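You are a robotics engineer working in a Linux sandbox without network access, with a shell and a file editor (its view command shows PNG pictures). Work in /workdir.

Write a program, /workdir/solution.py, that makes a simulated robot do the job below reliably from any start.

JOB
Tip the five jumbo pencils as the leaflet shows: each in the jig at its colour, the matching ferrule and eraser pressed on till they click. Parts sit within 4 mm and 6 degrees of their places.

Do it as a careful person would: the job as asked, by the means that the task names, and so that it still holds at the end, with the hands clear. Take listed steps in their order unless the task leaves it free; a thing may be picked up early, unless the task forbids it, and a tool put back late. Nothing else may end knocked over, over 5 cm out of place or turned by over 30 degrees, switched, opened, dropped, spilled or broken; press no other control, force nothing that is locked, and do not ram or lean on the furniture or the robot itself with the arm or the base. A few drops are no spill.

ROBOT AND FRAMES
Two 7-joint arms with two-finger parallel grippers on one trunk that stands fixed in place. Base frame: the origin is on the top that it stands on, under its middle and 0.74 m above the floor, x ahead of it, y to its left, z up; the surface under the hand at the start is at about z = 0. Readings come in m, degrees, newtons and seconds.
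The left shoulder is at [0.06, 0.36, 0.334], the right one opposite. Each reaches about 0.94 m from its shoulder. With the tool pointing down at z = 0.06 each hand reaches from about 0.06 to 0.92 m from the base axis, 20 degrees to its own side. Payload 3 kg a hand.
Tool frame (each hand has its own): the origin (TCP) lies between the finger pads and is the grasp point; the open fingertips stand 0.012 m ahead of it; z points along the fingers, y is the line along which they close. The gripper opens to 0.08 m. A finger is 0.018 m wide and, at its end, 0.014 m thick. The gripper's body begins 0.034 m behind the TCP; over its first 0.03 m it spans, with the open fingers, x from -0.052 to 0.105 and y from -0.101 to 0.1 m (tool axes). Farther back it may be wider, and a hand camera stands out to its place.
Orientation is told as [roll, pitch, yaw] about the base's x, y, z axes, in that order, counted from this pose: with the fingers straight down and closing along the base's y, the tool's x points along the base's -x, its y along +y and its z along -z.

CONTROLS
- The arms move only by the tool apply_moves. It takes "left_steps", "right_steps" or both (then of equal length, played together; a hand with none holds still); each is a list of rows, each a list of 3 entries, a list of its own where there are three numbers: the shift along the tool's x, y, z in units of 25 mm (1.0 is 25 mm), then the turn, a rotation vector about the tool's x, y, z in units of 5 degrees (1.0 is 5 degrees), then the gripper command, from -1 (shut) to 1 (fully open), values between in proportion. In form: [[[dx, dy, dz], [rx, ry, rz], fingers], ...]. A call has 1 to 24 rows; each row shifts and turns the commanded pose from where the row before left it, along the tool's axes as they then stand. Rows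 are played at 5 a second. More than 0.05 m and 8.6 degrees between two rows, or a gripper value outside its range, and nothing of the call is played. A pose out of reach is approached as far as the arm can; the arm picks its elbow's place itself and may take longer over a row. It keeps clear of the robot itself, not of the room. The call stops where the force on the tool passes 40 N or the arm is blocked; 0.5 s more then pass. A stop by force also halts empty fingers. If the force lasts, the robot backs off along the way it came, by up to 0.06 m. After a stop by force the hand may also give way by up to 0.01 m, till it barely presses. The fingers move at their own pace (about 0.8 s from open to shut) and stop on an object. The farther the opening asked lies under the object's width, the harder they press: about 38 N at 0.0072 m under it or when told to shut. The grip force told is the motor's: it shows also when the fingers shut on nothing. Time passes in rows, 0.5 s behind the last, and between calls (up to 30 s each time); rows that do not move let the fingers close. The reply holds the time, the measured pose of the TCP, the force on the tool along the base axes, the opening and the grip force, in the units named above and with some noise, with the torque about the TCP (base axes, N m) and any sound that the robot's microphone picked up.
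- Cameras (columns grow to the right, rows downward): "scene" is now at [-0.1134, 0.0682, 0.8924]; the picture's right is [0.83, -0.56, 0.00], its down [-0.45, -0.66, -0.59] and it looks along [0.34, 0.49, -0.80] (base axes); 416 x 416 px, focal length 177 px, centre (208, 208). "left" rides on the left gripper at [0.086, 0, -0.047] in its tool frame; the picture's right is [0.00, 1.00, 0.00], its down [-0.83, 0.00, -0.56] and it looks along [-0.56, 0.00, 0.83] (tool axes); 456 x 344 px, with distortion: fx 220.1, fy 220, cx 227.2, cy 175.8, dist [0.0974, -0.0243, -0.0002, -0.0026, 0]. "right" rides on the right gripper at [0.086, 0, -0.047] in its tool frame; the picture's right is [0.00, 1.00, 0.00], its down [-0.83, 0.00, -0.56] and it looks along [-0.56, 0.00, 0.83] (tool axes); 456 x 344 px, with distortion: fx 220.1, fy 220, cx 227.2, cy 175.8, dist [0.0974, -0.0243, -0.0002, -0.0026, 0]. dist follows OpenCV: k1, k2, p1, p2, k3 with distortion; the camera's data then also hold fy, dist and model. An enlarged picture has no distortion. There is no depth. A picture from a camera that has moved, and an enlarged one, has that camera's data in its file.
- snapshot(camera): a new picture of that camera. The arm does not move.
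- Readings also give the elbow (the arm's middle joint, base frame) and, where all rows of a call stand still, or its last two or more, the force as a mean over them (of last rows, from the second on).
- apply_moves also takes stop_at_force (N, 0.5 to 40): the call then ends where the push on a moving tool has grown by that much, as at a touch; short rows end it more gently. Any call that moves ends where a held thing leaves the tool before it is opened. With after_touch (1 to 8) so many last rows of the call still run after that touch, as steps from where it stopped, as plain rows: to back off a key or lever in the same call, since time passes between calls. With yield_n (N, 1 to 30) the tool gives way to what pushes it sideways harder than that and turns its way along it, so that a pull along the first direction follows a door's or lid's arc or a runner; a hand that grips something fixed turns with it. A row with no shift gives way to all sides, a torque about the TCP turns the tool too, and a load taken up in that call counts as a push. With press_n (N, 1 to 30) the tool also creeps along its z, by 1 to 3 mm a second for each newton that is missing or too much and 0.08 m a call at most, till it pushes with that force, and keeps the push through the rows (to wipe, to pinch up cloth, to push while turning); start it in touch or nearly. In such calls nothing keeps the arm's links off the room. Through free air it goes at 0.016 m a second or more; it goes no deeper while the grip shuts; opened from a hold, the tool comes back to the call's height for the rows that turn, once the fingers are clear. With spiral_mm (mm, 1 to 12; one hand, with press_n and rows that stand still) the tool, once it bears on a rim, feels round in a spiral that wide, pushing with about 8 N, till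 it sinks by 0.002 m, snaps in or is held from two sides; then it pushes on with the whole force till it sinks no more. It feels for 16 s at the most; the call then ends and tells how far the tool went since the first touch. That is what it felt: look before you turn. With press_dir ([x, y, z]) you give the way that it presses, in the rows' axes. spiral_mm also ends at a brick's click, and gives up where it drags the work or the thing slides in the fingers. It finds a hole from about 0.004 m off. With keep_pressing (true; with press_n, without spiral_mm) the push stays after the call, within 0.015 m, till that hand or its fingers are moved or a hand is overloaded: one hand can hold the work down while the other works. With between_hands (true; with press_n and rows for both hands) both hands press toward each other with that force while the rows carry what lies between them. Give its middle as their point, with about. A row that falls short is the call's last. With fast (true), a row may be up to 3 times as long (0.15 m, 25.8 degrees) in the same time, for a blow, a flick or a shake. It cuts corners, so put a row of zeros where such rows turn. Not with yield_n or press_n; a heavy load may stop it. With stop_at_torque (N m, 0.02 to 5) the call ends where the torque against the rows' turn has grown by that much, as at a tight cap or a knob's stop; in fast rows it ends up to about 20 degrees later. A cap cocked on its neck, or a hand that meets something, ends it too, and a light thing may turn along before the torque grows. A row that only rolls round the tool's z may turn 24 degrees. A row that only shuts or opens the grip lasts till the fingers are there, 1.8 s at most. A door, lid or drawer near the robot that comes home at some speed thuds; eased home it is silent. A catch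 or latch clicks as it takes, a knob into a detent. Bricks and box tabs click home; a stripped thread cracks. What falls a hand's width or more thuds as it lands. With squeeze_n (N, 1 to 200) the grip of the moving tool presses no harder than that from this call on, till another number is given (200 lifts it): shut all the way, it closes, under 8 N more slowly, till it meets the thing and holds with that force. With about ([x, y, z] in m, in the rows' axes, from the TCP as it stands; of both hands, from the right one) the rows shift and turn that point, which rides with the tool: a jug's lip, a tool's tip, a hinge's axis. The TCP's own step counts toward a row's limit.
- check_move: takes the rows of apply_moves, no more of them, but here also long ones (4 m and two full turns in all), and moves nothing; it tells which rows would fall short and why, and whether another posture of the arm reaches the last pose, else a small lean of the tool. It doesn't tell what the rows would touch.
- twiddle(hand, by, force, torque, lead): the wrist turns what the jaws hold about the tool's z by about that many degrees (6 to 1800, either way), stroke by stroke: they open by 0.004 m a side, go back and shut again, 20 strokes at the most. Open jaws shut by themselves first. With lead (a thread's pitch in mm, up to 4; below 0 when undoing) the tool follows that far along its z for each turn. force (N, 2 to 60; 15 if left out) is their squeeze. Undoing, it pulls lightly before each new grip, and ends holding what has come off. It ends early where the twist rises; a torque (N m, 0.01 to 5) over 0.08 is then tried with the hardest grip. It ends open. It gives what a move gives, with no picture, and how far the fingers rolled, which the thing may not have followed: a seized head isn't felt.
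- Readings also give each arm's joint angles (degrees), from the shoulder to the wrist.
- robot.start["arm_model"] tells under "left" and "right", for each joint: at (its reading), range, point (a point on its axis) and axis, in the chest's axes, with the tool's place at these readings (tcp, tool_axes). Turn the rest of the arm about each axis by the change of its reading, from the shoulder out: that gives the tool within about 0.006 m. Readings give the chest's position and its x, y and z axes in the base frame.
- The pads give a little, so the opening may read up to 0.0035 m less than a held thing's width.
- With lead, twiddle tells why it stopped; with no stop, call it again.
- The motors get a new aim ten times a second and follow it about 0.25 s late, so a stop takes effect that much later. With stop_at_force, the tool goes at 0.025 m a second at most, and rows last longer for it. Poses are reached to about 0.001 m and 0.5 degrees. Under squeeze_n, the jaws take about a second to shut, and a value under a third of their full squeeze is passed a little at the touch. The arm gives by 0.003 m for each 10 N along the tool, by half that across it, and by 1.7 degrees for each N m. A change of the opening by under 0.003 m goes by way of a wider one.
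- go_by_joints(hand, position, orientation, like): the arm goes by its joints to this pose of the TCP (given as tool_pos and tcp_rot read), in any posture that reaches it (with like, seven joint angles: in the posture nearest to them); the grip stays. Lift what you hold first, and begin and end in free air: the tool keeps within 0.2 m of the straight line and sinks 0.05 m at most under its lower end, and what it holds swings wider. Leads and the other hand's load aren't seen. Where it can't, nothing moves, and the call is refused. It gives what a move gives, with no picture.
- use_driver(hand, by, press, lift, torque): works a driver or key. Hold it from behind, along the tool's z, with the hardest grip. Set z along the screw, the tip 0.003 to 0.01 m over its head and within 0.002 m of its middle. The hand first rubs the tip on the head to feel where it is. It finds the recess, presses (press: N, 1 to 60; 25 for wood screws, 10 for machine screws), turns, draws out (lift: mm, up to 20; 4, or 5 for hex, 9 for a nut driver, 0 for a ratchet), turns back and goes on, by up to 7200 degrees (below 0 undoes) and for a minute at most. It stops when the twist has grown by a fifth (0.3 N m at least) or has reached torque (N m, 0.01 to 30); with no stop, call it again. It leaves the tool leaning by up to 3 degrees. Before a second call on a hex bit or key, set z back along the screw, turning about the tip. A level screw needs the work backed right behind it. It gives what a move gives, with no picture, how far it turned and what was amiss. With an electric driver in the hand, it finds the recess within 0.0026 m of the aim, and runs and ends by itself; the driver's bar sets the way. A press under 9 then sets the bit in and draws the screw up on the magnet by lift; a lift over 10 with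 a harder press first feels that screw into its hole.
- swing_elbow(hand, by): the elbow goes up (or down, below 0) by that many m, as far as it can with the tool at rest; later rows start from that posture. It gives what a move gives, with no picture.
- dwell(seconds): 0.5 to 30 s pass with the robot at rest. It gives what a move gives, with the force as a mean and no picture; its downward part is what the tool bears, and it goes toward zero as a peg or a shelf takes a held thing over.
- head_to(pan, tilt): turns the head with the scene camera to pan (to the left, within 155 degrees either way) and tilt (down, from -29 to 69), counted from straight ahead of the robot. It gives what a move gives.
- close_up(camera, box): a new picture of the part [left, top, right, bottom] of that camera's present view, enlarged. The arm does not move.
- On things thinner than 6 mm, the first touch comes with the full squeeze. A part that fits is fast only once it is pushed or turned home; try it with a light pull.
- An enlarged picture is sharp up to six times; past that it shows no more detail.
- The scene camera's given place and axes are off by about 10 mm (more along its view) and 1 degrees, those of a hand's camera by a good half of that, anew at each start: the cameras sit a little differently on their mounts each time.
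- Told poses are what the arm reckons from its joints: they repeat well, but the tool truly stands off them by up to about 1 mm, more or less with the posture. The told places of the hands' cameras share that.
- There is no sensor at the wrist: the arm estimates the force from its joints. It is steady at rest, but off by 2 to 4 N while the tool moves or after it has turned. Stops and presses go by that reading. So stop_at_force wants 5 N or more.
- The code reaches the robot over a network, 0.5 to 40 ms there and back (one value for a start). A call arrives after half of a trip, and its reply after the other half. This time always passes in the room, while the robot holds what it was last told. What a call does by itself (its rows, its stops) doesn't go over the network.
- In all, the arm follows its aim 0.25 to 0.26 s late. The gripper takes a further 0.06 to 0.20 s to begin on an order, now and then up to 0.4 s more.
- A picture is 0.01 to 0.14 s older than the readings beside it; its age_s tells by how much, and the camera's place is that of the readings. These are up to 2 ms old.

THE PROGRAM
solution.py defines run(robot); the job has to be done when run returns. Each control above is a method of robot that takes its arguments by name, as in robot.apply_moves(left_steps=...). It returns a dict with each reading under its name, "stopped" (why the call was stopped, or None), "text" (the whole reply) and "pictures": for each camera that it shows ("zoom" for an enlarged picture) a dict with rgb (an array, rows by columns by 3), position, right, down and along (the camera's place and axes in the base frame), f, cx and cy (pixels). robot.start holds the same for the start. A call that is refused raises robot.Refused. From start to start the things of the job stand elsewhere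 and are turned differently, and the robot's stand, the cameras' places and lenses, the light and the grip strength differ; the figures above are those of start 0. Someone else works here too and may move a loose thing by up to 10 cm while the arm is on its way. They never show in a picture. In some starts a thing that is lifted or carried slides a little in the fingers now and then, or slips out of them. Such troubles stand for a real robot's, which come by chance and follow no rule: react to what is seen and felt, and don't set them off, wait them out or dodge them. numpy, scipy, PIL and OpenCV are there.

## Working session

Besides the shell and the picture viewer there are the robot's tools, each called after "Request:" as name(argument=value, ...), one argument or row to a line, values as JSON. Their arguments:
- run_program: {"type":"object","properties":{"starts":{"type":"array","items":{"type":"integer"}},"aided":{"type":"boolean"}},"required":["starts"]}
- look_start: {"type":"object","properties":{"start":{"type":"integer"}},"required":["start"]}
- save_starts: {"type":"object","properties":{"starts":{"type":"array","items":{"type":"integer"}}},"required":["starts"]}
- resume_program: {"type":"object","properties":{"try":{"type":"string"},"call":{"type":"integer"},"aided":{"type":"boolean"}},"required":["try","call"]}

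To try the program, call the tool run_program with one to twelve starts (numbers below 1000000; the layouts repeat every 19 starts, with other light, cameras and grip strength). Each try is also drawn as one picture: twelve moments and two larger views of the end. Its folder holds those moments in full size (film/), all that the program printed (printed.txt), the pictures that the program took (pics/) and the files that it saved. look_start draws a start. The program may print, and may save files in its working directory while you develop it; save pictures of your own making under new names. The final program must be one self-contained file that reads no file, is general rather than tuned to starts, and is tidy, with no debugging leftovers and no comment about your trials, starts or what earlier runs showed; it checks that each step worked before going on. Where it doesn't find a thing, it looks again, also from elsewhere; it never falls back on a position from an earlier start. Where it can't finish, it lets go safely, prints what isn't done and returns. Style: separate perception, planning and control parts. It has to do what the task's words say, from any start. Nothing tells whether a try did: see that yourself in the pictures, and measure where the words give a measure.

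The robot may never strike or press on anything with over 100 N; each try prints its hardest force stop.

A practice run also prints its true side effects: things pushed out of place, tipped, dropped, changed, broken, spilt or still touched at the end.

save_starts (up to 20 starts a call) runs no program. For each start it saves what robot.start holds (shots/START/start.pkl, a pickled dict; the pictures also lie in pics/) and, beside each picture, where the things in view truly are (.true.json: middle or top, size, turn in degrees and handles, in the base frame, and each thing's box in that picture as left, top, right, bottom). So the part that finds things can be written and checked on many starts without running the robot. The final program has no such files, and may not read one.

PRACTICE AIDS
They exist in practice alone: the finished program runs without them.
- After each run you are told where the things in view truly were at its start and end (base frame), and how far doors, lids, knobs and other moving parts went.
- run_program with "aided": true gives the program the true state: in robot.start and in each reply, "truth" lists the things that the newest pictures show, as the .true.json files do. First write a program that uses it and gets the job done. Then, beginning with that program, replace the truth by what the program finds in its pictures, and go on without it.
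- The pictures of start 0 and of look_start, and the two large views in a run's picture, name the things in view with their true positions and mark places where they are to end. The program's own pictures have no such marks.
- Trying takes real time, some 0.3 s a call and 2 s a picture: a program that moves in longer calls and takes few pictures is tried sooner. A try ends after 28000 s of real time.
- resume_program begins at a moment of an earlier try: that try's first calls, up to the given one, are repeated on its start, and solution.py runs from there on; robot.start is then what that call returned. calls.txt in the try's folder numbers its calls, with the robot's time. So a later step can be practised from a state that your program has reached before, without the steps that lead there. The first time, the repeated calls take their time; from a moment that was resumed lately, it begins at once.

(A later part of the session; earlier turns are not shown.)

```bash
cd /workdir && cat src/8_job.py
```

```text
# ======================================================================================
# The job
# ======================================================================================

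TRIES = 6                                  # setbacks after which a part is given up
NUDGES = (0, 0, 0.0015, -0.0015, 0.003, -0.003)   # of the aim at a seat, from attempt to attempt
TENON_OPENING = 0.01                       # below this, the fingers hold a pencil by its bare end


class Job:
    def __init__(self, robot):
        readings = dict(robot.start)
        self.arms = [Arm(robot, side, readings) for side in ("left", "right")]
        self.bench = Bench([Part(kind, colour) for kind in KINDS for colour in COLOURS])
        self.jigs = {}      # the jig's pose as each calibrated arm reckons it
        self.done = set()   # the parts that have been fitted and then seen in their seats
        self.setbacks = Counter()
        self.planner = Planner(self.bench, {arm.side: arm.model for arm in self.arms})

    # --- Getting about

    def other(self, arm):
        return next(a for a in self.arms if a is not arm)

    def nearer_arm(self, across):
        return self.arms[int(across < 0)]

    def travel(self, arm, joints, keep_out=()):
        """Park the other arm and bring this one to a posture."""
        for mover, goal in ((self.other(arm), PARKED), (arm, joints)):
            if mover is arm or joint_distance(mover.joints, goal) > 12:
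                still = self.other(mover)
                room = Room(mover.model, self.bench.solids() + list(keep_out),
                            still.model.balls(still.joints), mover.opening, mover.load)
                mover.follow(room.route(mover.joints, goal))

    def visit(self, arm, postures, keep_out=()):
        """Yields at each of these postures that the arm gets to."""
        for joints in postures:
            try:
                self.travel(arm, joints, keep_out)
            except Mishap as mishap:
                print(f"Leaving out a viewpoint: {mishap}")
            else:
                yield

    def withdraw(self, arm):
        """Open a hand that holds nothing, and raise it to where it came down from."""
        if not arm.has_load():
            arm.load = None
            arm.set_fingers(APPROACH_OPENING)
        if arm.hover is not None and arm.hover.p[2] - arm.tool.p[2] > 0.02:
            arm.lift()
            arm.head_for(arm.hover)

    # --- Getting to know the bench

    def look_down(self, ahead, across, keep_out=(), arm=None):
        """A view of the bench around a point, in a list; an empty one if it is out of reach."""
        arm = arm or self.nearer_arm(across)
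        arm.set_fingers(FULL_OPENING)
        room = self.planner.room(arm.side, self.bench.solids() + list(keep_out), FULL_OPENING)
        joints = room.posture(station(ahead, across))
        if joints is None:
            return []
        return [arm.panorama() for _ in self.visit(arm, [joints], keep_out)]

    def survey(self, keep_out=(), wider=0.0):
        stations = zip(itertools.cycle((0.25, 0.42)), np.arange(0.35 + wider, -0.5 - wider, -0.1))
        return [view for ahead, aside in stations
                for view in self.look_down(ahead, self.bench.jig.p[1] + aside, keep_out)]

    def get_ready(self):
        """Raise the hands, find the jig, calibrate the cameras and find everything else."""
        for arm in self.arms:
            arm.head_for(arm.tool.shifted(UP * (0.40 - arm.tool.p[2])))
            out = arm.tool.p - arm.model.shoulder
            bearing = np.clip(np.degrees(np.arctan2(out[1], out[0])), -30, 30)
            arm.head_for(Pose(arm.model.shoulder + turn(UP, bearing) @ (0.37, 0, 0.07), arm.tool.R))
        unknown = [Solid.slab(Pose(X), (3, 3, 0.28))]
        for spot in itertools.product((0.3, 0.4), (0.15, -0.15, 0.45, -0.45, 0.3, 0, -0.3)):
            self.bench.jig = find_jig(self.look_down(*spot, unknown))
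            if self.bench.jig:
                break
        else:
            raise Mishap("the jig was not found")
        views = self.survey(unknown)
        for arm in self.arms[::-1]:
            own = [view for view in views if view.lens is arm.lens]
            self.calibrate(arm, own + self.look_down(0.3, arm.model.side * 0.1, unknown, arm))
        self.bench.jig = self.jigs[self.nearer_arm(self.bench.jig.p[1])]
        read_bench(views, self.bench)

    def calibrate(self, arm, views):
        jig = self.bench.jig
        unknown = [Solid.slab(Pose(X), (3, 3, 0.16)),
                   Solid.slab(Pose(X * (jig.p[0] + 0.6)), (1, 3, 0.27))]
        labels = jig.apply([jig_point(colour, LABEL_OFFSET) for colour in COLOURS])
        room = self.planner.room(arm.side, self.bench.solids() + unknown, FULL_OPENING)
        postures = calibration_postures(room, labels.mean(0))
        close_views = [arm.picture_of(labels, 0.04) for _ in self.visit(arm, postures, unknown)]
        self.travel(arm, PARKED, unknown)
        self.jigs[arm] = calibrate(arm.lens, views + close_views, views, jig)

    def look_again(self, wider=0.0):
        """Empty the hands and survey the bench afresh; gives the parts seen in their seats."""
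        self.empty_hands()
        return read_bench(self.survey(wider=wider), self.bench)

    # --- Keeping an eye on a part

    def watch(self, arm, part, views):
        """Look at a part where it ought to be, and correct its pose."""
        if part.fitted or part.stacked:
            leeway = SEATED
        else:
            leeway = LYING if not part.upright else LEANING if part.kind is PENCIL else STANDING
        views.append(arm.picture_of([part.at(max(0, part.span[0])), part.ends[1]], 0.025))
        if fit_rod(views[-1:], part.kind, part.colour, part.pose, leeway, part.span).match < 0.18:
            raise Mishap(f"the {part} is not where it was")
        seen = fit_rod(views, part.kind, part.colour, part.pose, leeway, part.span)
        part.pose = self.bench.rested(part.kind, seen.pose)

    def pinpoint(self, arm, part, views):
        """Watch a part under the hand from both sides, where there is room for that."""
        room = self.planner.room(arm.side, self.bench.solids(), arm.opening, arm.load)
        for lookout in room.lookouts(arm.tool, arm.joints):
            arm.head_for(lookout)
            self.watch(arm, part, views)

    def watch_load(self, arm):
        """Check that the load is still there, and correct how it sits in the fingers."""
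        part, grip = arm.load.part, arm.load.grip
        if not arm.has_load():
            raise Mishap(f"the {part} slipped out")
        if part.kind is PENCIL and arm.opening < TENON_OPENING and arm.load_pose.R[2, 2] > UPRIGHT:
            grip = grip @ Pose(UP * (np.linalg.norm(grip.p) - PENCIL.length - 0.008))
        view = arm.picture_of((arm.tool @ grip).apply(np.outer((0, part.kind.bare), UP)), 0.02)
        seen = fit_rod([view], part.kind, part.colour, view.tool @ grip, HELD, (-1, part.kind.bare))
        if seen.match > 0.5:
            grip = between_pads(replace(part, pose=seen.pose), view.tool, arm.opening, grip)
        arm.load.grip = grip

    # --- Handling a part

    def hover(self, arm, descent):
        self.planner.shunned.append(descent.tool)
        self.travel(arm, descent.hover)
        if not arm.can_reach(descent.tool.shifted(UP * PLUMB_RISE)):
            raise Mishap(f"the {arm.side} arm does not reach down")

    def rise(self, arm):
        """Go back up from a descent that has served its purpose."""
        arm.head_for(arm.hover)
        self.planner.shunned.pop()

    def pick(self, arm, part, grip, descent):
        arm.set_fingers(opening_for(grip))
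        self.hover(arm, descent)
        room, views = self.planner.room(arm.side, self.bench.solids([part]), arm.opening), []
        for look in (self.watch, self.pinpoint):
            look(arm, part, views)
            goal = tool_on(part.poses, grip, descent.tool)
            if room.hand_gap(goal) < -0.002:
                raise Mishap(f"there is no room to grip the {part}")
            arm.glide(goal.shifted(UP * PLUMB_RISE))
        arm.edge(goal.p - arm.tool.p)
        arm.set_fingers(0)
        if not arm.holds(part.kind, grip):
            raise Mishap(f"the fingers missed the {part}")
        arm.load = Load(part, between_pads(part, arm.tool, arm.opening, grip))
        part.note(arm.load_pose)
        part.pose = None
        arm.lift()
        self.rise(arm)
        self.watch_load(arm)

    def carry(self, arm, goals):
        """Bring the load over the best of these goals; gives the tool's pose for that goal."""
        room = self.planner.room(arm.side, self.bench.solids(), opening_for(arm.load.grip))
        descent = best_descent(room, goals, arm.load.grip)
        if descent is None:
            raise Mishap(f"there is no room to put the {arm.load.part} down")
        self.hover(arm, descent)
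        return descent.tool

    def let_go(self, arm, pose):
        """Leave the load at that pose, and see that it stays."""
        load, arm.load = arm.load, None
        load.part.pose = pose
        arm.set_fingers(opening_for(load.grip))
        arm.lift()
        self.watch(arm, load.part, [])

    def line_up(self, arm, nudge):
        """Bring the foot of the load just over its hole or its mate."""
        part, kind = arm.load.part, arm.load.part.kind
        seat = Pose(self.jigs[arm].apply(jig_point(part.colour, height=kind.seat)))
        goal = self.carry(arm, [seat])
        above = UP * (kind.entry + PLUMB_RISE)
        arm.glide(goal.shifted(above))
        for mate in self.bench.stack(part)[-1:]:
            mate.pose = seat.shifted(UP * (mate.kind.seat - kind.seat))
            self.pinpoint(arm, mate, [])
            seat = Pose(mate.ends[1] - UP * kind.entry)
        self.watch_load(arm)
        goal = tool_on([seat], arm.load.grip, goal)
        arm.glide(goal.shifted(above))
        aim = seat.p + UP * (kind.entry + 0.005) + nudge * np.cross(goal.R[:, 1], UP)
        arm.edge(aim - arm.load_pose.p)
        return seat

    def check_depth(self, arm, seat):
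        """A tip has to be right home; a pencil, which may have slid, has to be in its hole."""
        part = arm.load.part
        if not arm.has_load():
            raise Mishap(f"the {part} slipped out")
        short = arm.load_pose.p[2] - seat.p[2]
        if not -0.0045 < short < part.kind.entry - 0.0035:
            raise Mishap(f"the {part} did not go home")

    def thumb(self, arm, part):
        """Press on the top of a tip with the shut fingers."""
        arm.set_fingers(0)
        edges = arm.tool.apply([(x, 0, FINGERTIP) for x in (-0.008, 0.008)])
        arm.edge(part.ends[1] + UP * 0.005 - edges[edges[:, 2].argmin()])
        arm.lower(0.008)
        if not arm.clicked:
            arm.press(15)
        arm.lift()

    def mount(self, arm, nudge):
        """Put the load in its seat, and press a tip till it clicks.

        A tip that goes right home and stays silent is the wrong way up; it is left there, loose.
        """
        part, seat = arm.load.part, self.line_up(arm, nudge)
        arm.clicked = False
        arm.lower(arm.load_pose.p[2] - seat.p[2] + 0.001)
        if not arm.clicked:
            self.check_depth(arm, seat)
            if part.kind is not PENCIL:
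                arm.press(9)
        part.fitted = arm.clicked or part.kind is PENCIL
        self.let_go(arm, seat)
        if not part.fitted:
            self.thumb(arm, part)
            part.fitted, part.sense = arm.clicked, 1 if arm.clicked else -1
        self.rise(arm)

    def set_down(self, arm, places):
        goal = self.carry(arm, [place.shifted(UP * 0.004) for place in places])
        place = goal @ arm.load.grip
        self.watch_load(arm)
        arm.glide(tool_on([place], arm.load.grip, goal).shifted(UP * PLUMB_RISE))
        rest = 0 if place.R[2, 2] > UPRIGHT else arm.load.part.kind.radius
        arm.lower(arm.load_pose.p[2] - rest + 0.001)
        self.let_go(arm, arm.load_pose)
        self.rise(arm)

    def persist(self, arm, step, variants):
        """Try a step in each of its variants till it works, as long as the hand has its load."""
        for variant in variants[:-1]:
            try:
                return step(arm, variant)
            except Mishap as mishap:
                self.withdraw(arm)
                if arm.load is None:
                    raise
                print(f"Trying again: {mishap}")
        return step(arm, variants[-1])

    def empty_hands(self):
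        for arm in self.arms:
            self.withdraw(arm)
        for arm in self.arms:
            if arm.load is not None:
                places = [place for lying in (False, True)
                          for place in self.planner.places(arm.load.part, lying)]
                self.persist(arm, self.set_down, [[place.shifted(UP * slack) for place in places]
                                                  for slack in (0, 0.005, 0.01)])

    # --- The steps of the leaflet

    def carry_out(self, move):
        arm = next(arm for arm in self.arms if arm.side == move.side)
        self.pick(arm, move.part, move.grip, move.descent)
        if move.places:
            self.set_down(arm, move.places)
        else:
            self.persist(arm, self.mount, NUDGES)

    def assemble(self):
        """Fit all pencils, then all ferrules, then all erasers; after a setback, look afresh."""
        setbacks, stale = self.setbacks, False
        while ready := [part for part in self.bench.ready_parts() if setbacks[part] < TRIES]:
            due = sorted((p for p in ready if p.kind is ready[0].kind), key=lambda p: setbacks[p])
            part, move = due[0], None
            try:
                if stale:
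                    self.look_again(wider=0.07 * setbacks[part] if part.pose is None else 0)
                    stale = False
                    continue
                found = [p for p in due if p.pose is not None]
                if not found:
                    raise Mishap(f"the {part} has not been found")
                move = self.planner.next_move(found)
                part = move.part
                self.carry_out(move)
            except Mishap as mishap:
                print(f"Setback: {mishap}")
                setbacks[part] += 1 if move else 2
                stale = True

    def work(self):
        try:
            self.get_ready()
        except Mishap as mishap:
            print(f"Starting over: {mishap}")
            self.get_ready()
        for _ in range(2):
            if len(self.done) < len(self.bench.parts):
                self.assemble()
                self.done = {part for part in self.look_again() if part.fitted}

    def stand_back(self):
        """Let go of anything that is still held, and park both arms."""
        self.empty_hands()
        self.travel(min(self.arms, key=lambda arm: joint_distance(arm.joints, PARKED)), PARKED)


def run(robot):
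    job = Job(robot)
    for step in (job.work, job.stand_back):
        try:
            step()
        except Mishap as mishap:
            print(f"Cannot go on: {mishap}")
    undone = [str(part) for part in job.bench.parts if part not in job.done]
    if undone:
        print("Not fitted, or not seen in place:", ", ".join(undone))
    else:
        print("All five pencils stand in the jig with their ferrules and erasers clicked on.")
```

```bash
cd /workdir && cat src/2_views.py src/3_rods.py
```

```text
# ======================================================================================
# Perception: pictures, and what can be told from them
# ======================================================================================

# First and last hue, and least saturation.
TINTS = {"red": (335, 14, 0.42), "wood": (14, 42, 0.3), "brass": (24, 68, 0.45),
         "yellow": (24, 68, 0.45), "green": (85, 175, 0.26), "blue": (195, 248, 0.28),
         "purple": (252, 325, 0.27)}


@dataclass
class Lens:
    """What has been learnt of a hand camera."""
    gains: np.ndarray = None               # undo its colour cast
    correction: Pose = Pose(np.zeros(3))   # how it sits on its mount
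    level: float = 0.0                     # how much higher it is than its arm reckons


@dataclass(eq=False)
class View:
    """An undistorted picture of a hand camera."""
    rgb: np.ndarray
    f: float
    centre: np.ndarray
    told: Pose
    lens: Lens
    opening: float

    @property
    def pose(self):
        return (self.told @ self.lens.correction).shifted(UP * self.lens.level)

    @property
    def tool(self):
        return (self.told @ CAMERA_MOUNT.inverse()).shifted(UP * self.lens.level)

    @property
    def size(self):
        return self.rgb.shape[1::-1]

    def depth(self, points):
        return self.pose.inverse().apply(points)[..., 2]

    def project(self, points):
        local = self.pose.inverse().apply(points)
        return self.centre + self.f * local[..., :2] / np.maximum(local[..., 2:], 1e-3)

    def shows(self, points):
        pixels = self.project(points)
        return ((pixels > 1) & (pixels < np.subtract(self.size, 2))).all(-1)

    def sees(self, points):
        """Which points are in the picture and not behind a finger."""
        column, row = self.project(points).round().clip(0, np.subtract(self.size, 1)).astype(int).T
        return self.shows(points) & self.unhidden[row, column]

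    def on_level(self, pixels, height):
        """Where the rays through these pixels meet a level plane."""
        slopes = (np.asarray(pixels) - self.centre) / self.f
        rays = np.insert(slopes, 2, 1, axis=-1) @ self.pose.R.T
        return self.pose.p + rays * (height - self.pose.p[2]) / rays[..., 2:]

    def sample(self, image, grid):
        """An image of this view, read off at a two-dimensional grid of points."""
        pixels = np.float32(self.project(grid))
        return cv2.remap(np.float32(image), pixels, None, cv2.INTER_LINEAR,
                         borderMode=cv2.BORDER_REPLICATE)

    @cached_property
    def smooth(self):
        return cv2.GaussianBlur(np.float32(self.rgb * self.lens.gains / 255), (0, 0), 0.7)

    @cached_property
    def brightness(self):
        return np.log(self.smooth.max(2) + 0.05)

    @cached_property
    def masks(self):
        """For each tint, the pixels that have it."""
        hue, saturation, value = cv2.split(cv2.cvtColor(self.smooth, cv2.COLOR_RGB2HSV))
        golden = hue + 50 * saturation > 72
        masks = {"yellow": golden, "wood": ~golden}
        for name, (first, last, least) in TINTS.items():
            mask = ((hue - first) % 360 < (last - first) % 360) & (saturation > least) \
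                & (saturation * value > 0.06 * least) & masks.get(name, True)
            mask = cv2.medianBlur(np.uint8(mask), 3)
            masks[name] = cv2.morphologyEx(mask, cv2.MORPH_CLOSE, np.ones((5, 5))).astype(bool)
        return masks

    @cached_property
    def vivid(self):
        return np.any(list(self.masks.values()), axis=0)

    @cached_property
    def unhidden(self):
        """The pixels that the hand's own fingers do not cover."""
        free = np.ones(self.rgb.shape[:2], np.uint8)
        for side in (-1, 1):
            pixels = self.project(self.tool.apply(finger_points(self.opening) * (1, side, 1)))
            hull = cv2.convexHull(pixels.astype(np.int32))
            cv2.fillConvexPoly(free, hull, 0)
            cv2.polylines(free, [hull], True, 0, 1 + int(0.4 * self.opening * self.f))
        return free.astype(bool)


def grey_balance(rgb):
    """Gains that turn the bench, which fills most of a wide picture, to neutral grey."""
    pixels = cv2.blur(rgb.astype(np.float32), (5, 5)).reshape(-1, 3) + 1
    return np.median(pixels[:, 1:2] / pixels, axis=0)


def stitch(wide, tiles, scale):
    """One large view from a wide picture and enlarged tiles of it, each with its own exposure."""
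    rgb = cv2.resize(wide.rgb, None, fx=scale, fy=scale)
    whole = replace(wide, rgb=rgb, f=wide.f * scale, centre=(wide.centre + 0.5) * scale - 0.5)
    rough = rgb.copy()
    for tile in tiles:
        corners = np.float32([(0, 0), (1, 0), (1, 1), (0, 1)]) * np.float32(tile.size)
        placed = np.float32(whole.project(tile.on_level(corners, 0)))
        onto = cv2.getPerspectiveTransform(corners, placed)
        sharp = cv2.warpPerspective(tile.rgb, onto, whole.size)
        inside = cv2.warpPerspective(np.ones(tile.rgb.shape[:2]), onto, whole.size) > 0.999
        gain = np.median((rough[inside] + 1.0) / (sharp[inside] + 1.0))
        rgb[inside] = np.clip(sharp[inside] * gain + 0.5, 0, 255)
    return whole


def contours(mask):
    found, _ = cv2.findContours(mask.astype(np.uint8), cv2.RETR_EXTERNAL, cv2.CHAIN_APPROX_NONE)
    return [outline[:, 0] for outline in found]


# --- The jig, which also serves to calibrate the cameras

def label_spots(view):
    """(colour, pixel) of each patch that has the size of a label on the jig's top."""
    for colour in COLOURS:
        for outline in contours(view.masks[colour]):
            if len(outline) < 40:
                continue
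            edge = view.on_level(outline, JIG_SIZE[2])
            flat = np.float32(edge[:, :2] * 1000)
            sides, moments = np.sort(cv2.minAreaRect(flat)[1]), cv2.moments(flat)
            if view.shows(edge).all() and np.abs(sides / 1000 - LABEL_SIZE).max() < 0.003 \
                    and moments["m00"] > 0.85 * sides.prod():
                middle = np.array([moments["m10"], moments["m01"]]) / moments["m00"] / 1000
                yield colour, view.project(np.r_[middle, JIG_SIZE[2]])


def labels_of(view, spots, jig, tolerance):
    """The spots that lie where a jig at this pose has its labels."""
    return [(colour, pixel) for colour, pixel in spots if np.linalg.norm(
        view.on_level(pixel, JIG_SIZE[2]) - jig.apply(jig_point(colour, LABEL_OFFSET))) < tolerance]


def find_jig(views):
    """The jig's rough pose, from the view that shows most of its row of labels; or None."""
    best, most = None, 3
    for view in views:
        spots = list(label_spots(view))
        for (first, a), (second, b) in itertools.combinations(spots, 2):
            if first == second:
                continue
            a, b = view.on_level([a, b], JIG_SIZE[2])
            axes = np.column_stack([np.cross(unit(a - b), UP), unit(a - b), UP])
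            jig = Pose(a - axes @ jig_point(first, LABEL_OFFSET), axes)
            count = len(labels_of(view, spots, jig, 0.004))
            if count > most:
                best, most = jig, count
    return best


def pad_corner(view, side):
    """The outer corner of a dark finger pad: its place on the tool and its pixel."""
    corner = np.array(PAD_CORNER) + Y * view.opening / 2
    steps = np.linspace(-0.005, 0.005, 101)
    grid = (corner + steps[:, None, None] * UP + steps[None, :, None] * Y) * (1, side, 1)
    patch = cv2.GaussianBlur(view.sample(view.smooth.max(2), view.tool.apply(grid)), (0, 0), 1.5)
    row = np.gradient(patch[:, :30].mean(1)).argmax()
    column = np.gradient(patch[:20].mean(0))[:80].argmax()
    return corner * (1, side, 1), view.project(view.tool.apply(grid[row, column]))


def calibrate(lens, jig_views, finger_views, rough_jig):
    """Correct a lens till its views agree on the jig's labels and on the hand's own fingers.

    Gives the jig's pose.
    """
    labels = [(view, jig_point(colour, LABEL_OFFSET), pixel) for view in jig_views
              for colour, pixel in labels_of(view, label_spots(view), rough_jig, 0.04)]
    if len({view for view, _, _ in labels}) < 4:
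        raise Mishap("the jig's labels were seen too seldom to calibrate a camera")

    def adopt(values):
        lens.correction = Pose(values[:3], Rotation.from_rotvec(values[3:6]).as_matrix())
        lens.level = values[6]
        return rough_jig @ Pose(np.r_[values[7:9], 0], turn(UP, np.degrees(values[9])))

    def miss(view, point, pixel):
        return (view.project(point) - pixel) * view.depth(point) / view.f

    def errors(values, corners):
        jig = adopt(values)
        misses = [miss(view, jig.apply(point), pixel) for view, point, pixel in labels] \
            + [3 * miss(view, view.tool.apply(point), pixel) for view, point, pixel in corners]
        return np.r_[np.ravel(misses) / 0.0003, values[:3] / 0.015, values[6] / 0.001]

    rough = least_squares(errors, np.zeros(10), x_scale=0.01, loss="soft_l1", args=([],))
    corners = [(view, *pad_corner(view, side)) for view in finger_views for side in (-1, 1)]
    fine = least_squares(errors, rough.x, x_scale=0.01, loss="soft_l1", args=(corners,))
    if np.median(np.abs(fine.fun)) > 2:
        raise Mishap("the views of the jig do not agree")
    return adopt(fine.x)


# --- The parts, found by laying their outlines over the pictures

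@dataclass(frozen=True)
class Leeway:
    """How far a part may be from a guess: shifted, turned about its x, and tipped about its y."""
    across: float
    up: float
    swing: float
    tip: float


STANDING = Leeway(0.01, 0.001, 0.1, 0.1)
LEANING = Leeway(0.01, 0.001, 1.5, 1.5)
LYING = Leeway(0.01, 0.002, 40, 3)
SEATED = Leeway(0.003, 0.002, 0.3, 0.3)
HELD = Leeway(0.0015, 0.003, 0.3, 3)


@dataclass
class Sighting:
    kind: Kind
    pose: Pose
    match: float   # the share of its outline that the pictures bear out

    @property
    def middle(self):
        return self.pose.apply(UP * self.kind.length / 2)


@dataclass
class Edge:
    """The outline of a patch in one view, and how far outside it the picture has its edge."""
    view: View
    patch: Patch
    points: np.ndarray
    normals: np.ndarray
    offsets: np.ndarray

    def shifts(self, pose, others):
        """How far the outline moves outward from one pose of the rod to each of the others."""
        points = np.array([each.apply(self.points) for each in (pose, *others)])
        pixels = self.view.project(points)
        outward = ((pixels[1:] - pixels[0]) * self.normals).sum(2)
        return (outward * self.view.depth(points[0]) / self.view.f).T


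def credible(sightings):
    """Those that the pictures bear out well enough, the best first."""
    return sorted((s for s in sightings if s.match > 0.4), key=lambda s: -s.match)


def outline_points(view, patch, pose, span):
    """Points along a patch's outline in a view (in the rod's frame), and the outline's normals."""
    around = turn(UP, np.arange(0, 360, 10)) @ X
    rims = np.vstack([around * radius + UP * height for height, radius in patch.circles])
    pixels = view.project(pose.apply(rims))
    hull = cv2.convexHull(np.float32(pixels), returnPoints=False)[:, 0]
    hull = np.r_[hull, hull[0]]
    sides = np.diff(pixels[hull], axis=0)
    way = np.r_[0, np.cumsum(np.linalg.norm(sides, axis=1))]
    marks = np.arange(0.1, way[-1], 0.001 * view.f / view.depth(pose.apply(rims)).mean())
    points = np.column_stack([np.interp(marks, way, values) for values in rims[hull].T])
    along = sides[np.searchsorted(way, marks) - 1]
    wanted = (span[0] <= points[:, 2]) & (points[:, 2] <= min(span[1], patch.shown_below)) \
        & view.sees(pose.apply(points))
    return points[wanted], unit(along[wanted, ::-1] * (1, -1))


def edge_offsets(view, colour, points, normals, reach):
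    """How far beyond each outline point its colour ends; NaN if that is not within reach."""
    steps = np.arange(-reach, reach, 0.0001)
    per_metre = normals * (view.f / view.depth(points))[:, None]
    probes = np.float32(view.project(points)[:, None] + steps[:, None] * per_metre[:, None])
    inside = cv2.remap(view.masks[colour].view(np.uint8), probes, None, cv2.INTER_NEAREST)
    last = np.cumsum(inside - 0.2, axis=1).argmax(1)
    shades = np.sqrt(cv2.remap(view.smooth, probes, None, cv2.INTER_CUBIC).clip(0) + 0.05)
    change = np.linalg.norm(np.gradient(cv2.blur(shades, (3, 1)), axis=1), axis=2)
    sharpest = (change * np.exp(-((steps - steps[last, None] - 0.0003) / 0.0015) ** 4)).argmax(1)
    return np.where((last > 0) & (last < len(steps) - 1), steps[sharpest], np.nan)


def find_edges(views, kind, colour, pose, span, reach):
    for view, patch in itertools.product(views, kind.patches):
        ends = pose.apply(np.outer((0, kind.length), UP))
        if view.depth(ends).min() > 0.02 and view.shows(np.linspace(*ends, 5)).any():
            points, normals = outline_points(view, patch, pose, span)
            if len(points):
                yield Edge(view, patch, points, normals, edge_offsets(
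                    view, patch.tints.get(colour, colour), pose.apply(points), normals, reach))


def robust_step(slopes, offsets, values):
    """The change of values, each expected within one of zero, that best explains the offsets."""
    slopes, offsets = slopes[np.isfinite(offsets)] / 0.001, offsets[np.isfinite(offsets)] / 0.001
    weights = np.ones(len(offsets))
    for _ in range(10):
        step = np.linalg.solve(slopes.T * weights @ slopes + np.eye(len(values)),
                               slopes.T * weights @ offsets - values)
        weights = (1 + (3 * (slopes @ step - offsets)) ** 2) ** -0.7
    return step


def fit_rod(views, kind, colour, guess, leeway, span=(-1, 1), reach=0.006):
    """Move a part's outline from a guess onto the pictures; span limits the length that counts."""
    pivot = UP * min(kind.bare + 0.01, kind.length / 2 if leeway.swing > 5 else 1)
    scale = np.array([leeway.across, leeway.across, leeway.up, leeway.swing, leeway.tip])

    def pose_at(values):
        change = values * scale
        axes = guess.R @ Rotation.from_rotvec([*change[3:], 0], degrees=True).as_matrix()
        return Pose(guess.apply(pivot) + change[:3] - axes @ pivot, axes)

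    best = np.zeros(5)
    for share in (1, 0.8, 0.6, 0.4):
        pose = pose_at(best)
        edges = list(find_edges(views, kind, colour, pose, span, max(reach * share, 0.003)))
        if not edges:
            return Sighting(kind, guess, 0.0)
        nudged = [pose_at(best + nudge) for nudge in 0.01 * np.eye(5)]
        slopes = np.vstack([edge.shifts(pose, nudged) / 0.01 for edge in edges])
        swells = np.repeat(np.diag([edge.patch.swell for edge in edges]),
                           [len(edge.points) for edge in edges], axis=0)
        offsets = np.concatenate([edge.offsets for edge in edges])
        step = robust_step(np.c_[slopes, swells], offsets, np.pad(best, (0, len(edges))))
        best = best + step[:5]
    misses = np.nan_to_num(slopes @ step[:5] - offsets, nan=1.0)
    return Sighting(kind, pose_at(best), np.exp(-(misses / 0.0012) ** 2).mean())


def identify(views, colour, spot, ground, kinds=(FERRULE, ERASER)):
    """The best reading of a small patch of colour as each of these kinds, standing or lying."""
    foot = np.r_[spot[:2], ground]
    standing = replace(STANDING, up=0.004) if ground else STANDING
    for kind in kinds:
        tries = [fit_rod(views, kind, colour, Pose(foot), standing)]
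        for axis in turn(UP, [0, 45, 90, 135]) @ X:
            guess = Pose(foot + UP * kind.radius - axis * kind.length / 2, axes_along(axis))
            tries.append(fit_rod(views, kind, colour, guess, LYING))
        yield max(tries, key=lambda sighting: sighting.match)
```

```bash
cd /workdir && cat src/4_bench.py; cat mk.sh dev/wrap.py dev/drop.py dev/ed.py dev/l.sh dev/t9.py
```

```text
# --- The whole bench, from a row of views from above

class TopView:
    """Maps of the bench: what the views agree on at a given height."""

    CELL = 0.002

    def __init__(self, views):
        self.views = views
        across = [view.pose.p[1] for view in views]
        self._corner = np.array([-0.08, min(across) - 0.3])
        self._shape = (420, int((max(across) - min(across) + 0.55) / self.CELL))

    def point(self, cells, height=0.0):
        return np.insert(self._corner + np.multiply(cells, self.CELL), 2, height, axis=-1)

    def _layer(self, view, image, height):
        pixels = np.float32([(0, 0), (1, 0), (1, 1), (0, 1)]) * np.float32(view.size)
        cells = (view.on_level(pixels, height)[:, :2] - self._corner) / self.CELL
        onto = cv2.getPerspectiveTransform(pixels, np.float32(cells[:, ::-1]))
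        return cv2.warpPerspective(cv2.blur(np.float32(image), (3, 3)), onto, self._shape[::-1])

    def votes(self, mask_of, height):
        """The share of the views that have each cell within their mask."""
        votes = sum(self._layer(v, mask_of(v) & v.unhidden, height) for v in self.views)
        return votes / np.maximum(sum(self._layer(v, v.unhidden, height) for v in self.views), 1.3)

    def edges(self, image_of, height):
        """Which way an image rises across its edges, in x and in y, and where it was seen."""
        total, count = 0.0, 0.0
        for view in self.views:
            seen = cv2.erode(self._layer(view, view.unhidden, height), np.ones((7, 7))) > 0.99
            layer = cv2.GaussianBlur(self._layer(view, image_of(view), height), (0, 0), 1.2)
            slope = np.array(np.gradient(layer))
            total, count = total + seen * slope / (np.hypot(*slope) + 0.04), count + seen
        return np.float32([*total / np.maximum(count, 1), count > 0])

    def peaks(self, score, least, apart):
        """The cells where a score is highest, best first."""
        score = score.copy()
        while score.max() > least:
            cell = np.unravel_index(score.argmax(), score.shape)
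            cv2.circle(score, (int(cell[1]), int(cell[0])), int(apart / self.CELL), 0, -1)
            yield cell

    def outlines(self, edges, corners, yaws, least):
        """Poses at which a chain of corners (anticlockwise round the bright side) lies on edges."""
        reach = int(np.linalg.norm(corners, axis=1).max() / self.CELL) + 2
        best, best_yaw = np.zeros((2, *self._shape), np.float32)
        for yaw in yaws:
            chain = np.array(corners) @ turn(UP, yaw)[:2, :2].T / self.CELL + reach
            kernel = np.zeros((2 * reach + 1, 2 * reach + 1, 3), np.float32)
            for a, b in zip(chain, chain[1:]):
                rows, columns = np.linspace(a, b, int(np.linalg.norm(b - a))).round().astype(int).T
                np.add.at(kernel, (rows, columns), np.r_[unit(b - a)[::-1] * (-1, 1), -0.2])
            kernel /= np.linalg.norm(kernel, axis=2).sum()
            score = sum(cv2.filter2D(edges[i], -1, kernel[..., i], borderType=cv2.BORDER_CONSTANT)
                        for i in range(3))
            best_yaw[score > best], best = yaw, np.maximum(score, best)
        return [Pose(self.point(cell), turn(UP, best_yaw[cell]))
                for cell in self.peaks(best, least, 0.35)]

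    def cover(self, solids, margin):
        """The cells over which any of these solids stands."""
        covered = np.zeros(self._shape, np.uint8)
        signs = np.array(list(itertools.product((-1, 1), repeat=3)))
        for solid in solids:
            corners = solid.pose.apply(signs * np.add(solid.half, solid.radius + margin))
            cells = (corners[:, :2] - self._corner)[:, ::-1] / self.CELL
            cv2.fillConvexPoly(covered, cv2.convexHull(cells.round().astype(np.int32)), 1)
        return covered.astype(bool)


def brightness(view):
    return view.brightness


def find_leaflets(top):
    """The tent cards, by the long straight edge on which their front stands."""
    depth, width, _ = LEAFLET_SIZE
    fronts = top.outlines(top.edges(brightness, 0.0), [(0, width / 2), (0, -width / 2)],
                          np.arange(-40, 40.1, 1.0), 0.15)
    return [solid for front in fronts if front.p[0] > 0.2
            for solid in leaflet_solids(front @ Pose(X * depth / 2))]


def find_trays(top):
    """The wooden pencil block and the pale tip board."""
    trays = []
    for size, image_of in ((BLOCK_SIZE, lambda view: view.masks["wood"]), (BOARD_SIZE, brightness)):
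        corners = np.array([(1, 1), (-1, 1), (-1, -1), (1, -1), (1, 1)]) * size[:2] / 2
        found = top.outlines(top.edges(image_of, size[2]), corners, np.arange(0, 180, 2), 0.1)
        trays += [Solid.slab(foot, size, 0.0005) for foot in found[:1]]
    return trays


def low_votes(top, colour):
    """Where the colour is on the bench or on one of the low things on it."""
    return np.max([top.votes(lambda view: view.masks[colour], height)
                   for height in (0.008, 0.018, 0.03, 0.042)], axis=0)


def standing_out(votes):
    """Keeps the patches that are no larger than a part."""
    return cv2.blur(votes, (5, 5)) - 1.5 * cv2.blur(votes, (21, 21))


def find_in_seat(views, bench, part):
    """The pose of a part if the views show it in its seat, with nothing on it; or None."""
    seated = replace(part, pose=bench.seat(part))
    seen = fit_rod(views, part.kind, part.colour, seated.pose, SEATED, seated.span)
    near = np.linalg.norm(seen.middle - seated.middle) < 0.004
    return seen.pose if near and credible([seen]) else None


def find_pencil(top, colour, bench, taken):
    """The pose of a pencil: in the block, standing elsewhere, or lying; or None."""
    votes = np.mean([top.votes(lambda view: view.masks[colour], height)
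                     for height in np.linspace(0.045, 0.125, 6)], axis=0)
    peaks = itertools.islice(top.peaks(standing_out(votes * ~taken), 0.12, 0.02), 3)
    tries = [fit_rod(top.views, PENCIL, colour, Pose(np.r_[spot[:2], BLOCK_FLOOR]),
                     Leeway(0.01, 0.003, 0.5, 0.5), span=(0.09, 1))
             for spot in [*map(top.point, peaks), *bench.block_holes()]]
    for patch in contours(low_votes(top, colour) * ~taken > 0.55):
        if 0.07 < max(cv2.minAreaRect(patch)[1]) * top.CELL < 0.17:
            line = cv2.fitLine(np.float32(patch[:, ::-1]), cv2.DIST_L2, 0, 0.01, 0.01)[:, 0]
            for axis in np.outer((1, -1), np.r_[line[:2], 0]):
                guess = Pose(top.point(line[2:], 0.012) - axis * 0.065, axes_along(axis))
                tries.append(fit_rod(top.views, PENCIL, colour, guess, Leeway(0.02, 0.02, 10, 15),
                                     reach=0.012))
    return next((bench.rested(PENCIL, sighting.pose) for sighting in credible(tries)), None)


def find_tips(top, colour, bench, taken):
    """The poses of the loose ferrule and eraser of a colour, by kind; no two at the same spot."""
    score = standing_out(low_votes(top, colour) * ~taken)
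    spots = [top.point(cell) for cell in itertools.islice(top.peaks(score, 0.25, 0.012), 5)]
    tries = [sighting for spot in spots
             for sighting in identify(top.views, colour, spot, bench.ground(spot))]
    chosen = []
    for sighting in credible(tries):
        if not any(sighting.kind is other.kind
                   or np.linalg.norm(sighting.middle - other.middle) < 0.009 for other in chosen):
            chosen.append(sighting)
    return {sighting.kind: bench.rested(sighting.kind, sighting.pose) for sighting in chosen}


def find_clutter(top, taken):
    """Boxes round the coloured things that do not belong to the job.

    A thing reaches as high as the views agree on edges above it.
    """
    votes = np.maximum(*(top.votes(lambda view: view.vivid, height) for height in (0.01, 0.02)))
    ground = cv2.morphologyEx(np.uint8((votes > 0.6) & ~taken), cv2.MORPH_OPEN, np.ones((4, 4)))
    ground = cv2.morphologyEx(ground, cv2.MORPH_CLOSE, np.ones((13, 13)))
    heights = np.arange(0.01, 0.15, 0.006)
    layers = np.array([np.hypot(*top.edges(brightness, height)[:2]) for height in heights])
    boxes = []
    for patch in contours(ground):
        (column, row), sides, angle = cv2.minAreaRect(patch)
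        foot = Pose(top.point((row, column)), turn(UP, -angle))
        size = np.array([sides[1], sides[0], 0]) * top.CELL
        agreement = np.sort(layers[:, top.cover([Solid.slab(foot, size)], 0.004)])[:, -12]
        height = heights[agreement > 0.87 * agreement.max()].max(initial=0.035) + 0.004
        boxes.append(Solid.slab(foot, size + UP * height, 0.003))
    return boxes


def read_bench(views, bench):
    """Bring all that is known of the bench up to date; gives the parts seen in their seats."""
    if len(views) < 3:
        raise Mishap("too little of the bench was seen")
    top = TopView(views)
    bench.leaflets = find_leaflets(top) or bench.leaflets
    bench.trays = find_trays(top)
    seated = {}
    for part in bench.parts:
        if pose := find_in_seat(views, bench, part):
            seated |= {under: bench.seat(under) for under in bench.stack(part)} | {part: pose}
    taken = top.cover(bench.leaflets, -0.008)
    pencils = [bench.part(PENCIL, colour) for colour in COLOURS]
    for pencil in pencils:
        pencil.fitted = pencil in seated or bench.part(FERRULE, pencil.colour).fitted
        pencil.pose = bench.seat(pencil) if pencil.fitted \
            else find_pencil(top, pencil.colour, bench, taken)
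    labels = Solid(bench.jig @ Pose(jig_point("green", LABEL_OFFSET)), (0.006, JIG_SIZE[1] / 2, 0))
    taken |= top.cover([pencil.solid() for pencil in pencils if pencil.pose] + [labels], 0.001)
    for colour in COLOURS:
        tips = [bench.part(kind, colour) for kind in (FERRULE, ERASER)]
        found = {} if tips[-1] in seated else find_tips(top, colour, bench, taken)
        for tip in tips:
            tip.fitted &= tip in seated or tip.kind not in found
            if not tip.fitted:
                tip.note(seated.get(tip) or found.get(tip.kind))
    known = MAST + bench.jig_solids() + bench.leaflets + bench.trays + bench.part_solids()
    bench.clutter = find_clutter(top, top.cover(known, 0.008))
    return set(seated)
#!/bin/sh
# mk.sh        -> final program ; mk.sh dev [extra files] -> with the logging wrapper
if [ "$1" = dev ]; then shift; cat src/*.py dev/wrap.py "$@" > solution.py; else cat src/*.py > solution.py; fi
python -m py_compile solution.py


# ---- development wrapper (not part of the final program) ----
import pickle, time, traceback, sys
_LOG = open('o.txt', 'w'); _DUMP = []; _TRUTH = {}; _STATE = {}; _LAST = {}
def say(*a):
    print(*[np.round(x, 4).tolist() if isinstance(x, (np.ndarray, float)) else x for x in a], file=_LOG, flush=True)
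def dump(v, tag, **more):
    _DUMP.append(dict(png=cv2.imencode('.png', v.rgb)[1], f=v.f, centre=v.centre, told=(v.told.p, v.told.R), opening=v.opening,
                      side=_LAST.get('camera'), gains=v.lens.gains, corr=(v.lens.correction.p, v.lens.correction.R), level=v.lens.level, tag=tag, call=_LAST.get('n'),
                      truth=_LAST.get('truth'), st=dict(_STATE), **more))
class _Proxy:
    def __init__(s, r): s._r = r; s.start = r.start; s.Refused = r.Refused; _LAST['n'] = 0
    def __getattr__(s, name):
        fn = getattr(s._r, name)
        def call(**kw):
            _LAST['n'] += 1
            try: rep = fn(**kw)
            except s._r.Refused as e:
                say('   #%d' % _LAST['n'], name, 'REFUSED', e, kw if name != 'apply_moves' else ''); raise
            if name == 'close_up':
                tr = rep.get('truth'); _LAST['camera'] = kw['camera']
                _LAST['truth'] = tr['things'] if isinstance(tr, dict) else tr
            elif name == 'check_move':
                if 'every row' not in rep['text']: say('   check', rep['text'][:300])
            else:
                _STATE.update({k: v for k, v in rep.items() if k not in ('pictures', 'truth', 'text')})
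                h = kw.get('hand') or ('left' if 'left_steps' in kw else 'right')
                extra = [l for l in rep['text'].split('\n') if l.split(':')[0] not in s.start and 'joints allow' not in l and 'mean force' not in l]
                opts = {k: v for k, v in kw.items() if k in ('stop_at_force', 'press_n', 'spiral_mm')}
                if 'like' in kw: opts = dict(dq=round(float(np.abs(np.subtract(kw['like'], rep[h + '_joint angles'])).max()), 1))
                say('   #%d' % _LAST['n'], name[:2], h[0], rep['time'], rep[h + '_tool_pos'], rep[h + '_tcp_rot'], 'q', [round(x) for x in rep[h + '_joint angles']], 'F', rep[h + '_force'], rep[h + '_opening'], opts or '', rep['stopped'] or '', extra or '')
            return rep
        return call
_TN = {'pencil': 'jumbo pencil', 'ferrule': 'ferrule', 'eraser': 'eraser plug'}
_print = print
def print(*a, **k):
    _print(*a, **k)
    if 'file' not in k: _print('PRINT', *a, file=_LOG, flush=True)
def _pr(p): return None if p is None else (p.p, p.R)
def _truth_err(kind, pose, axes):
    T = [t for t in _LAST.get('truth') or [] if t['name'] == _TN[kind.name]]
    if not T: return ''
    m = pose.apply(UP * kind.length / 2); t = min(T, key=lambda t: np.linalg.norm(t['centre'] - m))
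    side = axes[:, 1]; e = (m - t['centre']) @ np.column_stack([np.cross(UP, side), side, UP])
    return 'err %s tilt %.1f/%s' % (np.round(e * 1000, 1).tolist(), angle_between(pose.R[:, 2], UP), t.get('tilt'))
_fit_rod = fit_rod
def fit_rod(views, kind, colour, guess, leeway, span=(-1, 1), reach=0.006):
    s = _fit_rod(views, kind, colour, guess, leeway, span, reach)
    if views[-1].size[0] < 1000:
        v = views[-1]
        if not hasattr(v, 'n'):
            v.n = len(_DUMP); dump(v, 'held' if leeway is HELD else 'look', kind=kind.name, colour=colour, guess=_pr(guess), fit=_pr(s.pose), span=span)
        d = (s.pose.apply(UP * np.clip(span, 0, kind.length).mean()) - guess.apply(UP * np.clip(span, 0, kind.length).mean())) @ v.tool.R
        say('  fit v%d n%d' % (v.n, len(views)), colour, kind.name, 'HELD' if leeway is HELD else '', 'match %.2f' % s.match, 'moved', np.round(d * 1000, 1), _truth_err(kind, s.pose, v.tool.R), '| guess', _truth_err(kind, guess, v.tool.R))
    return s
_read_bench = read_bench
def read_bench(views, bench):
    for v in views: dump(v, 'survey')
    out = _read_bench(views, bench)
    sol = lambda S: [(s.pose.p, s.pose.R, s.half, s.radius) for s in S]
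    _LAST['nb'] = _LAST.get('nb', 0) + 1
    pickle.dump(dict(jig=_pr(bench.jig), parts=[(_pr(p.pose), p.fitted) for p in bench.parts], leaflets=sol(bench.leaflets), trays=sol(bench.trays), clutter=sol(bench.clutter)), open('bench%d.pkl' % _LAST['nb'], 'wb'))
    say('BENCH', '; '.join('%s%s %s%s' % (p.colour[0], p.kind.name[0], 'MISSING' if p.pose is None else np.round(p.middle, 3).tolist(), '' if p.pose is None or p.upright else 'L') for p in bench.parts), 'seated', len(out))
    return out
def _traced(name, fn):
    def call(self, *a, **k):
        say('>', name, *[getattr(x, 'side', x) for x in a if isinstance(x, (Arm, Part))], 'cpu', round(time.process_time()))
        try: return fn(self, *a, **k)
        except Mishap as m:
            if not hasattr(m, 'said'): m.said = say('!! MISHAP in', name, m)
            raise
    return call
for _n in ('pick', 'mount', 'set_down', 'look_again', 'calibrate', 'survey', 'stand_back'):
    if hasattr(Job, _n): setattr(Job, _n, _traced(_n, getattr(Job, _n)))
_next_move = Planner.next_move
def _nm(self, due):
    t = time.process_time(); m = _next_move(self, due)
    say('PLAN', m.part, m.side, 'cost %.1f' % m.cost, 'place', m.places and m.places[0].p, 'askew' * bool(is_askew(m.grip)), 'cpu %.1f' % (time.process_time() - t))
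    return m
Planner.next_move = _nm
_glide = Arm.glide
def _gl(self, goal, step=0.02, **o):
    before = self.tool.p; _glide(self, goal, step, **o)
    if step < 0.01: say('   edge off', np.round((self.tool.p - goal.p) * 1000, 1), 'was', np.round((before - goal.p) * 1000, 1))
Arm.glide = _gl
_real_run = run
def run(robot):
    t0 = time.time()
    try: _real_run(_Proxy(robot))
    except Exception:
        say(traceback.format_exc()); print('CRASH', traceback.format_exc()[-300:])
    finally:
        say('END real', round(time.time() - t0), 'cpu', round(time.process_time()), 'sim', _STATE.get('time'))
        pickle.dump(_DUMP, open('views.pkl', 'wb'))
_look_again = Job.look_again
def _la(self, wider=0.0):
    _LAST['looks'] = _LAST.get('looks', 0) + 1
    if _LAST['looks'] > 8 or max(self.setbacks.values(), default=0) > 3: raise RuntimeError('dev abort')
    return _look_again(self, wider)
Job.look_again = _la

# ---- practice only: let things fall on purpose, to exercise the recovery
_carry = Job.carry; _DR = {}
def _c(self, arm, goals):
    if not _DR:
        r = _DR['r'] = np.random.default_rng(int(arm._camera['rgb'].sum())); _DR['n'] = Counter()
        _DR['at'] = {('pencil', int(r.integers(1, 6))), (str(r.choice(['ferrule', 'eraser'])), int(r.integers(2, 6)))}
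    k = arm.load.part.kind.name; _DR['n'][k] += 1
    if (k, _DR['n'][k]) in _DR['at']:
        room = self.planner.room(arm.side, self.bench.solids(), arm.opening, arm.load)
        d = best_descent(self.planner.room(arm.side, self.bench.solids()), goals, arm.load.grip)
        route = [arm.joints] + room.route(arm.joints, d.hover); t = float(np.clip(_DR['r'].uniform(-0.2, 1.1), 0, 0.999)) * (len(route) - 1); i = int(t)
        arm.follow(route[1:i + 1] + [route[i] + (t - i) * (route[i + 1] - route[i])])
        print('DROP', arm.load.part, arm.tool.p.round(2)); arm.set_fingers(0.02); arm.set_fingers(0); self.watch_load(arm)
    return _carry(self, arm, goals)
Job.carry = _c
def sub(path, old, new):
    s = open(path).read(); assert s.count(old) == 1, (path, old, s.count(old)); open(path, 'w').write(s.replace(old, new))
def between(path, a, b, new):
    s = open(path).read(); i = s.index(a); j = s.index(b, i) if b else len(s); open(path, 'w').write(s[:i] + new + s[j:])
import glob
M,V,R,B,O,G,C,J=sorted(glob.glob('/workdir/src/*.py'))
#!/bin/sh
# l.sh RUN from to [width]
sed -n "$2,$3p" runs/$1/o.txt | sed 's/| guess err/|g/; s/, /,/g; s/stop_at_force/saf/; s/^ *//' | if [ -z "$Q" ]; then sed 's/ q \[[^]]*\]//'; else cat; fi | cut -c1-${4:-175}
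exec(open('dev/ld.py').read())
st=pickle.load(open(glob.glob('shots/*/start.pkl')[0],'rb'))
M={s:ArmModel(st['arm_model'][s],st['chest position']) for s in('left','right')}
def why(b,p,n=8):
    P=Planner(b,M)
    names=['mast']*3+['wall']*4+['jig']*2+['leaf']*len(b.leaflets)+['tray']*len(b.trays)+['clutter']*len(b.clutter)+[str(q) for q in b.parts if q.pose is not None and q is not p]
    S=b.solids([p])
    print(p.middle.round(4),p.axis.round(2),'near:',[(n,round(float(s.distance(p.middle)),3),round(float(s.top),3)) for n,s in zip(names,S) if s.distance(p.middle)<0.06])
    o=[]
    for g in grips(p,False):
        for t in tools_around(p.poses[:1],g):
            if t.R[2,2]>0: continue
            pts,mg=hand_points(round(opening_for(g),3)); W=t.apply(pts); D=np.array([s.distance(W)-mg for s in S]+[W[:,2]-mg]); k,i=np.unravel_index(D.argmin(),D.shape)
            o.append((D[k,i],(names+['floor'])[k],pts[i].round(3),t,g))
    for d,nm,pt,t,g in sorted(o,key=lambda x:-x[0])[:n]:
        print('  %s %.1f'%(nm,d*1000),pt,Rotation.from_matrix(t.R@TOOL_DOWN).as_euler('xyz',degrees=True).round(),''.join(s[0].upper() for s in M if P.room(s,S,opening_for(g)).posture(t) is not None))
if __name__=='__main__':
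  for a in sys.argv[1:]:
    r,n,name=a.split(':'); b=load_bench('runs/%s/bench%s.pkl'%(r,n))
    why(b,next(p for p in b.parts if p.colour[0]+p.kind.name[0]==name))
```

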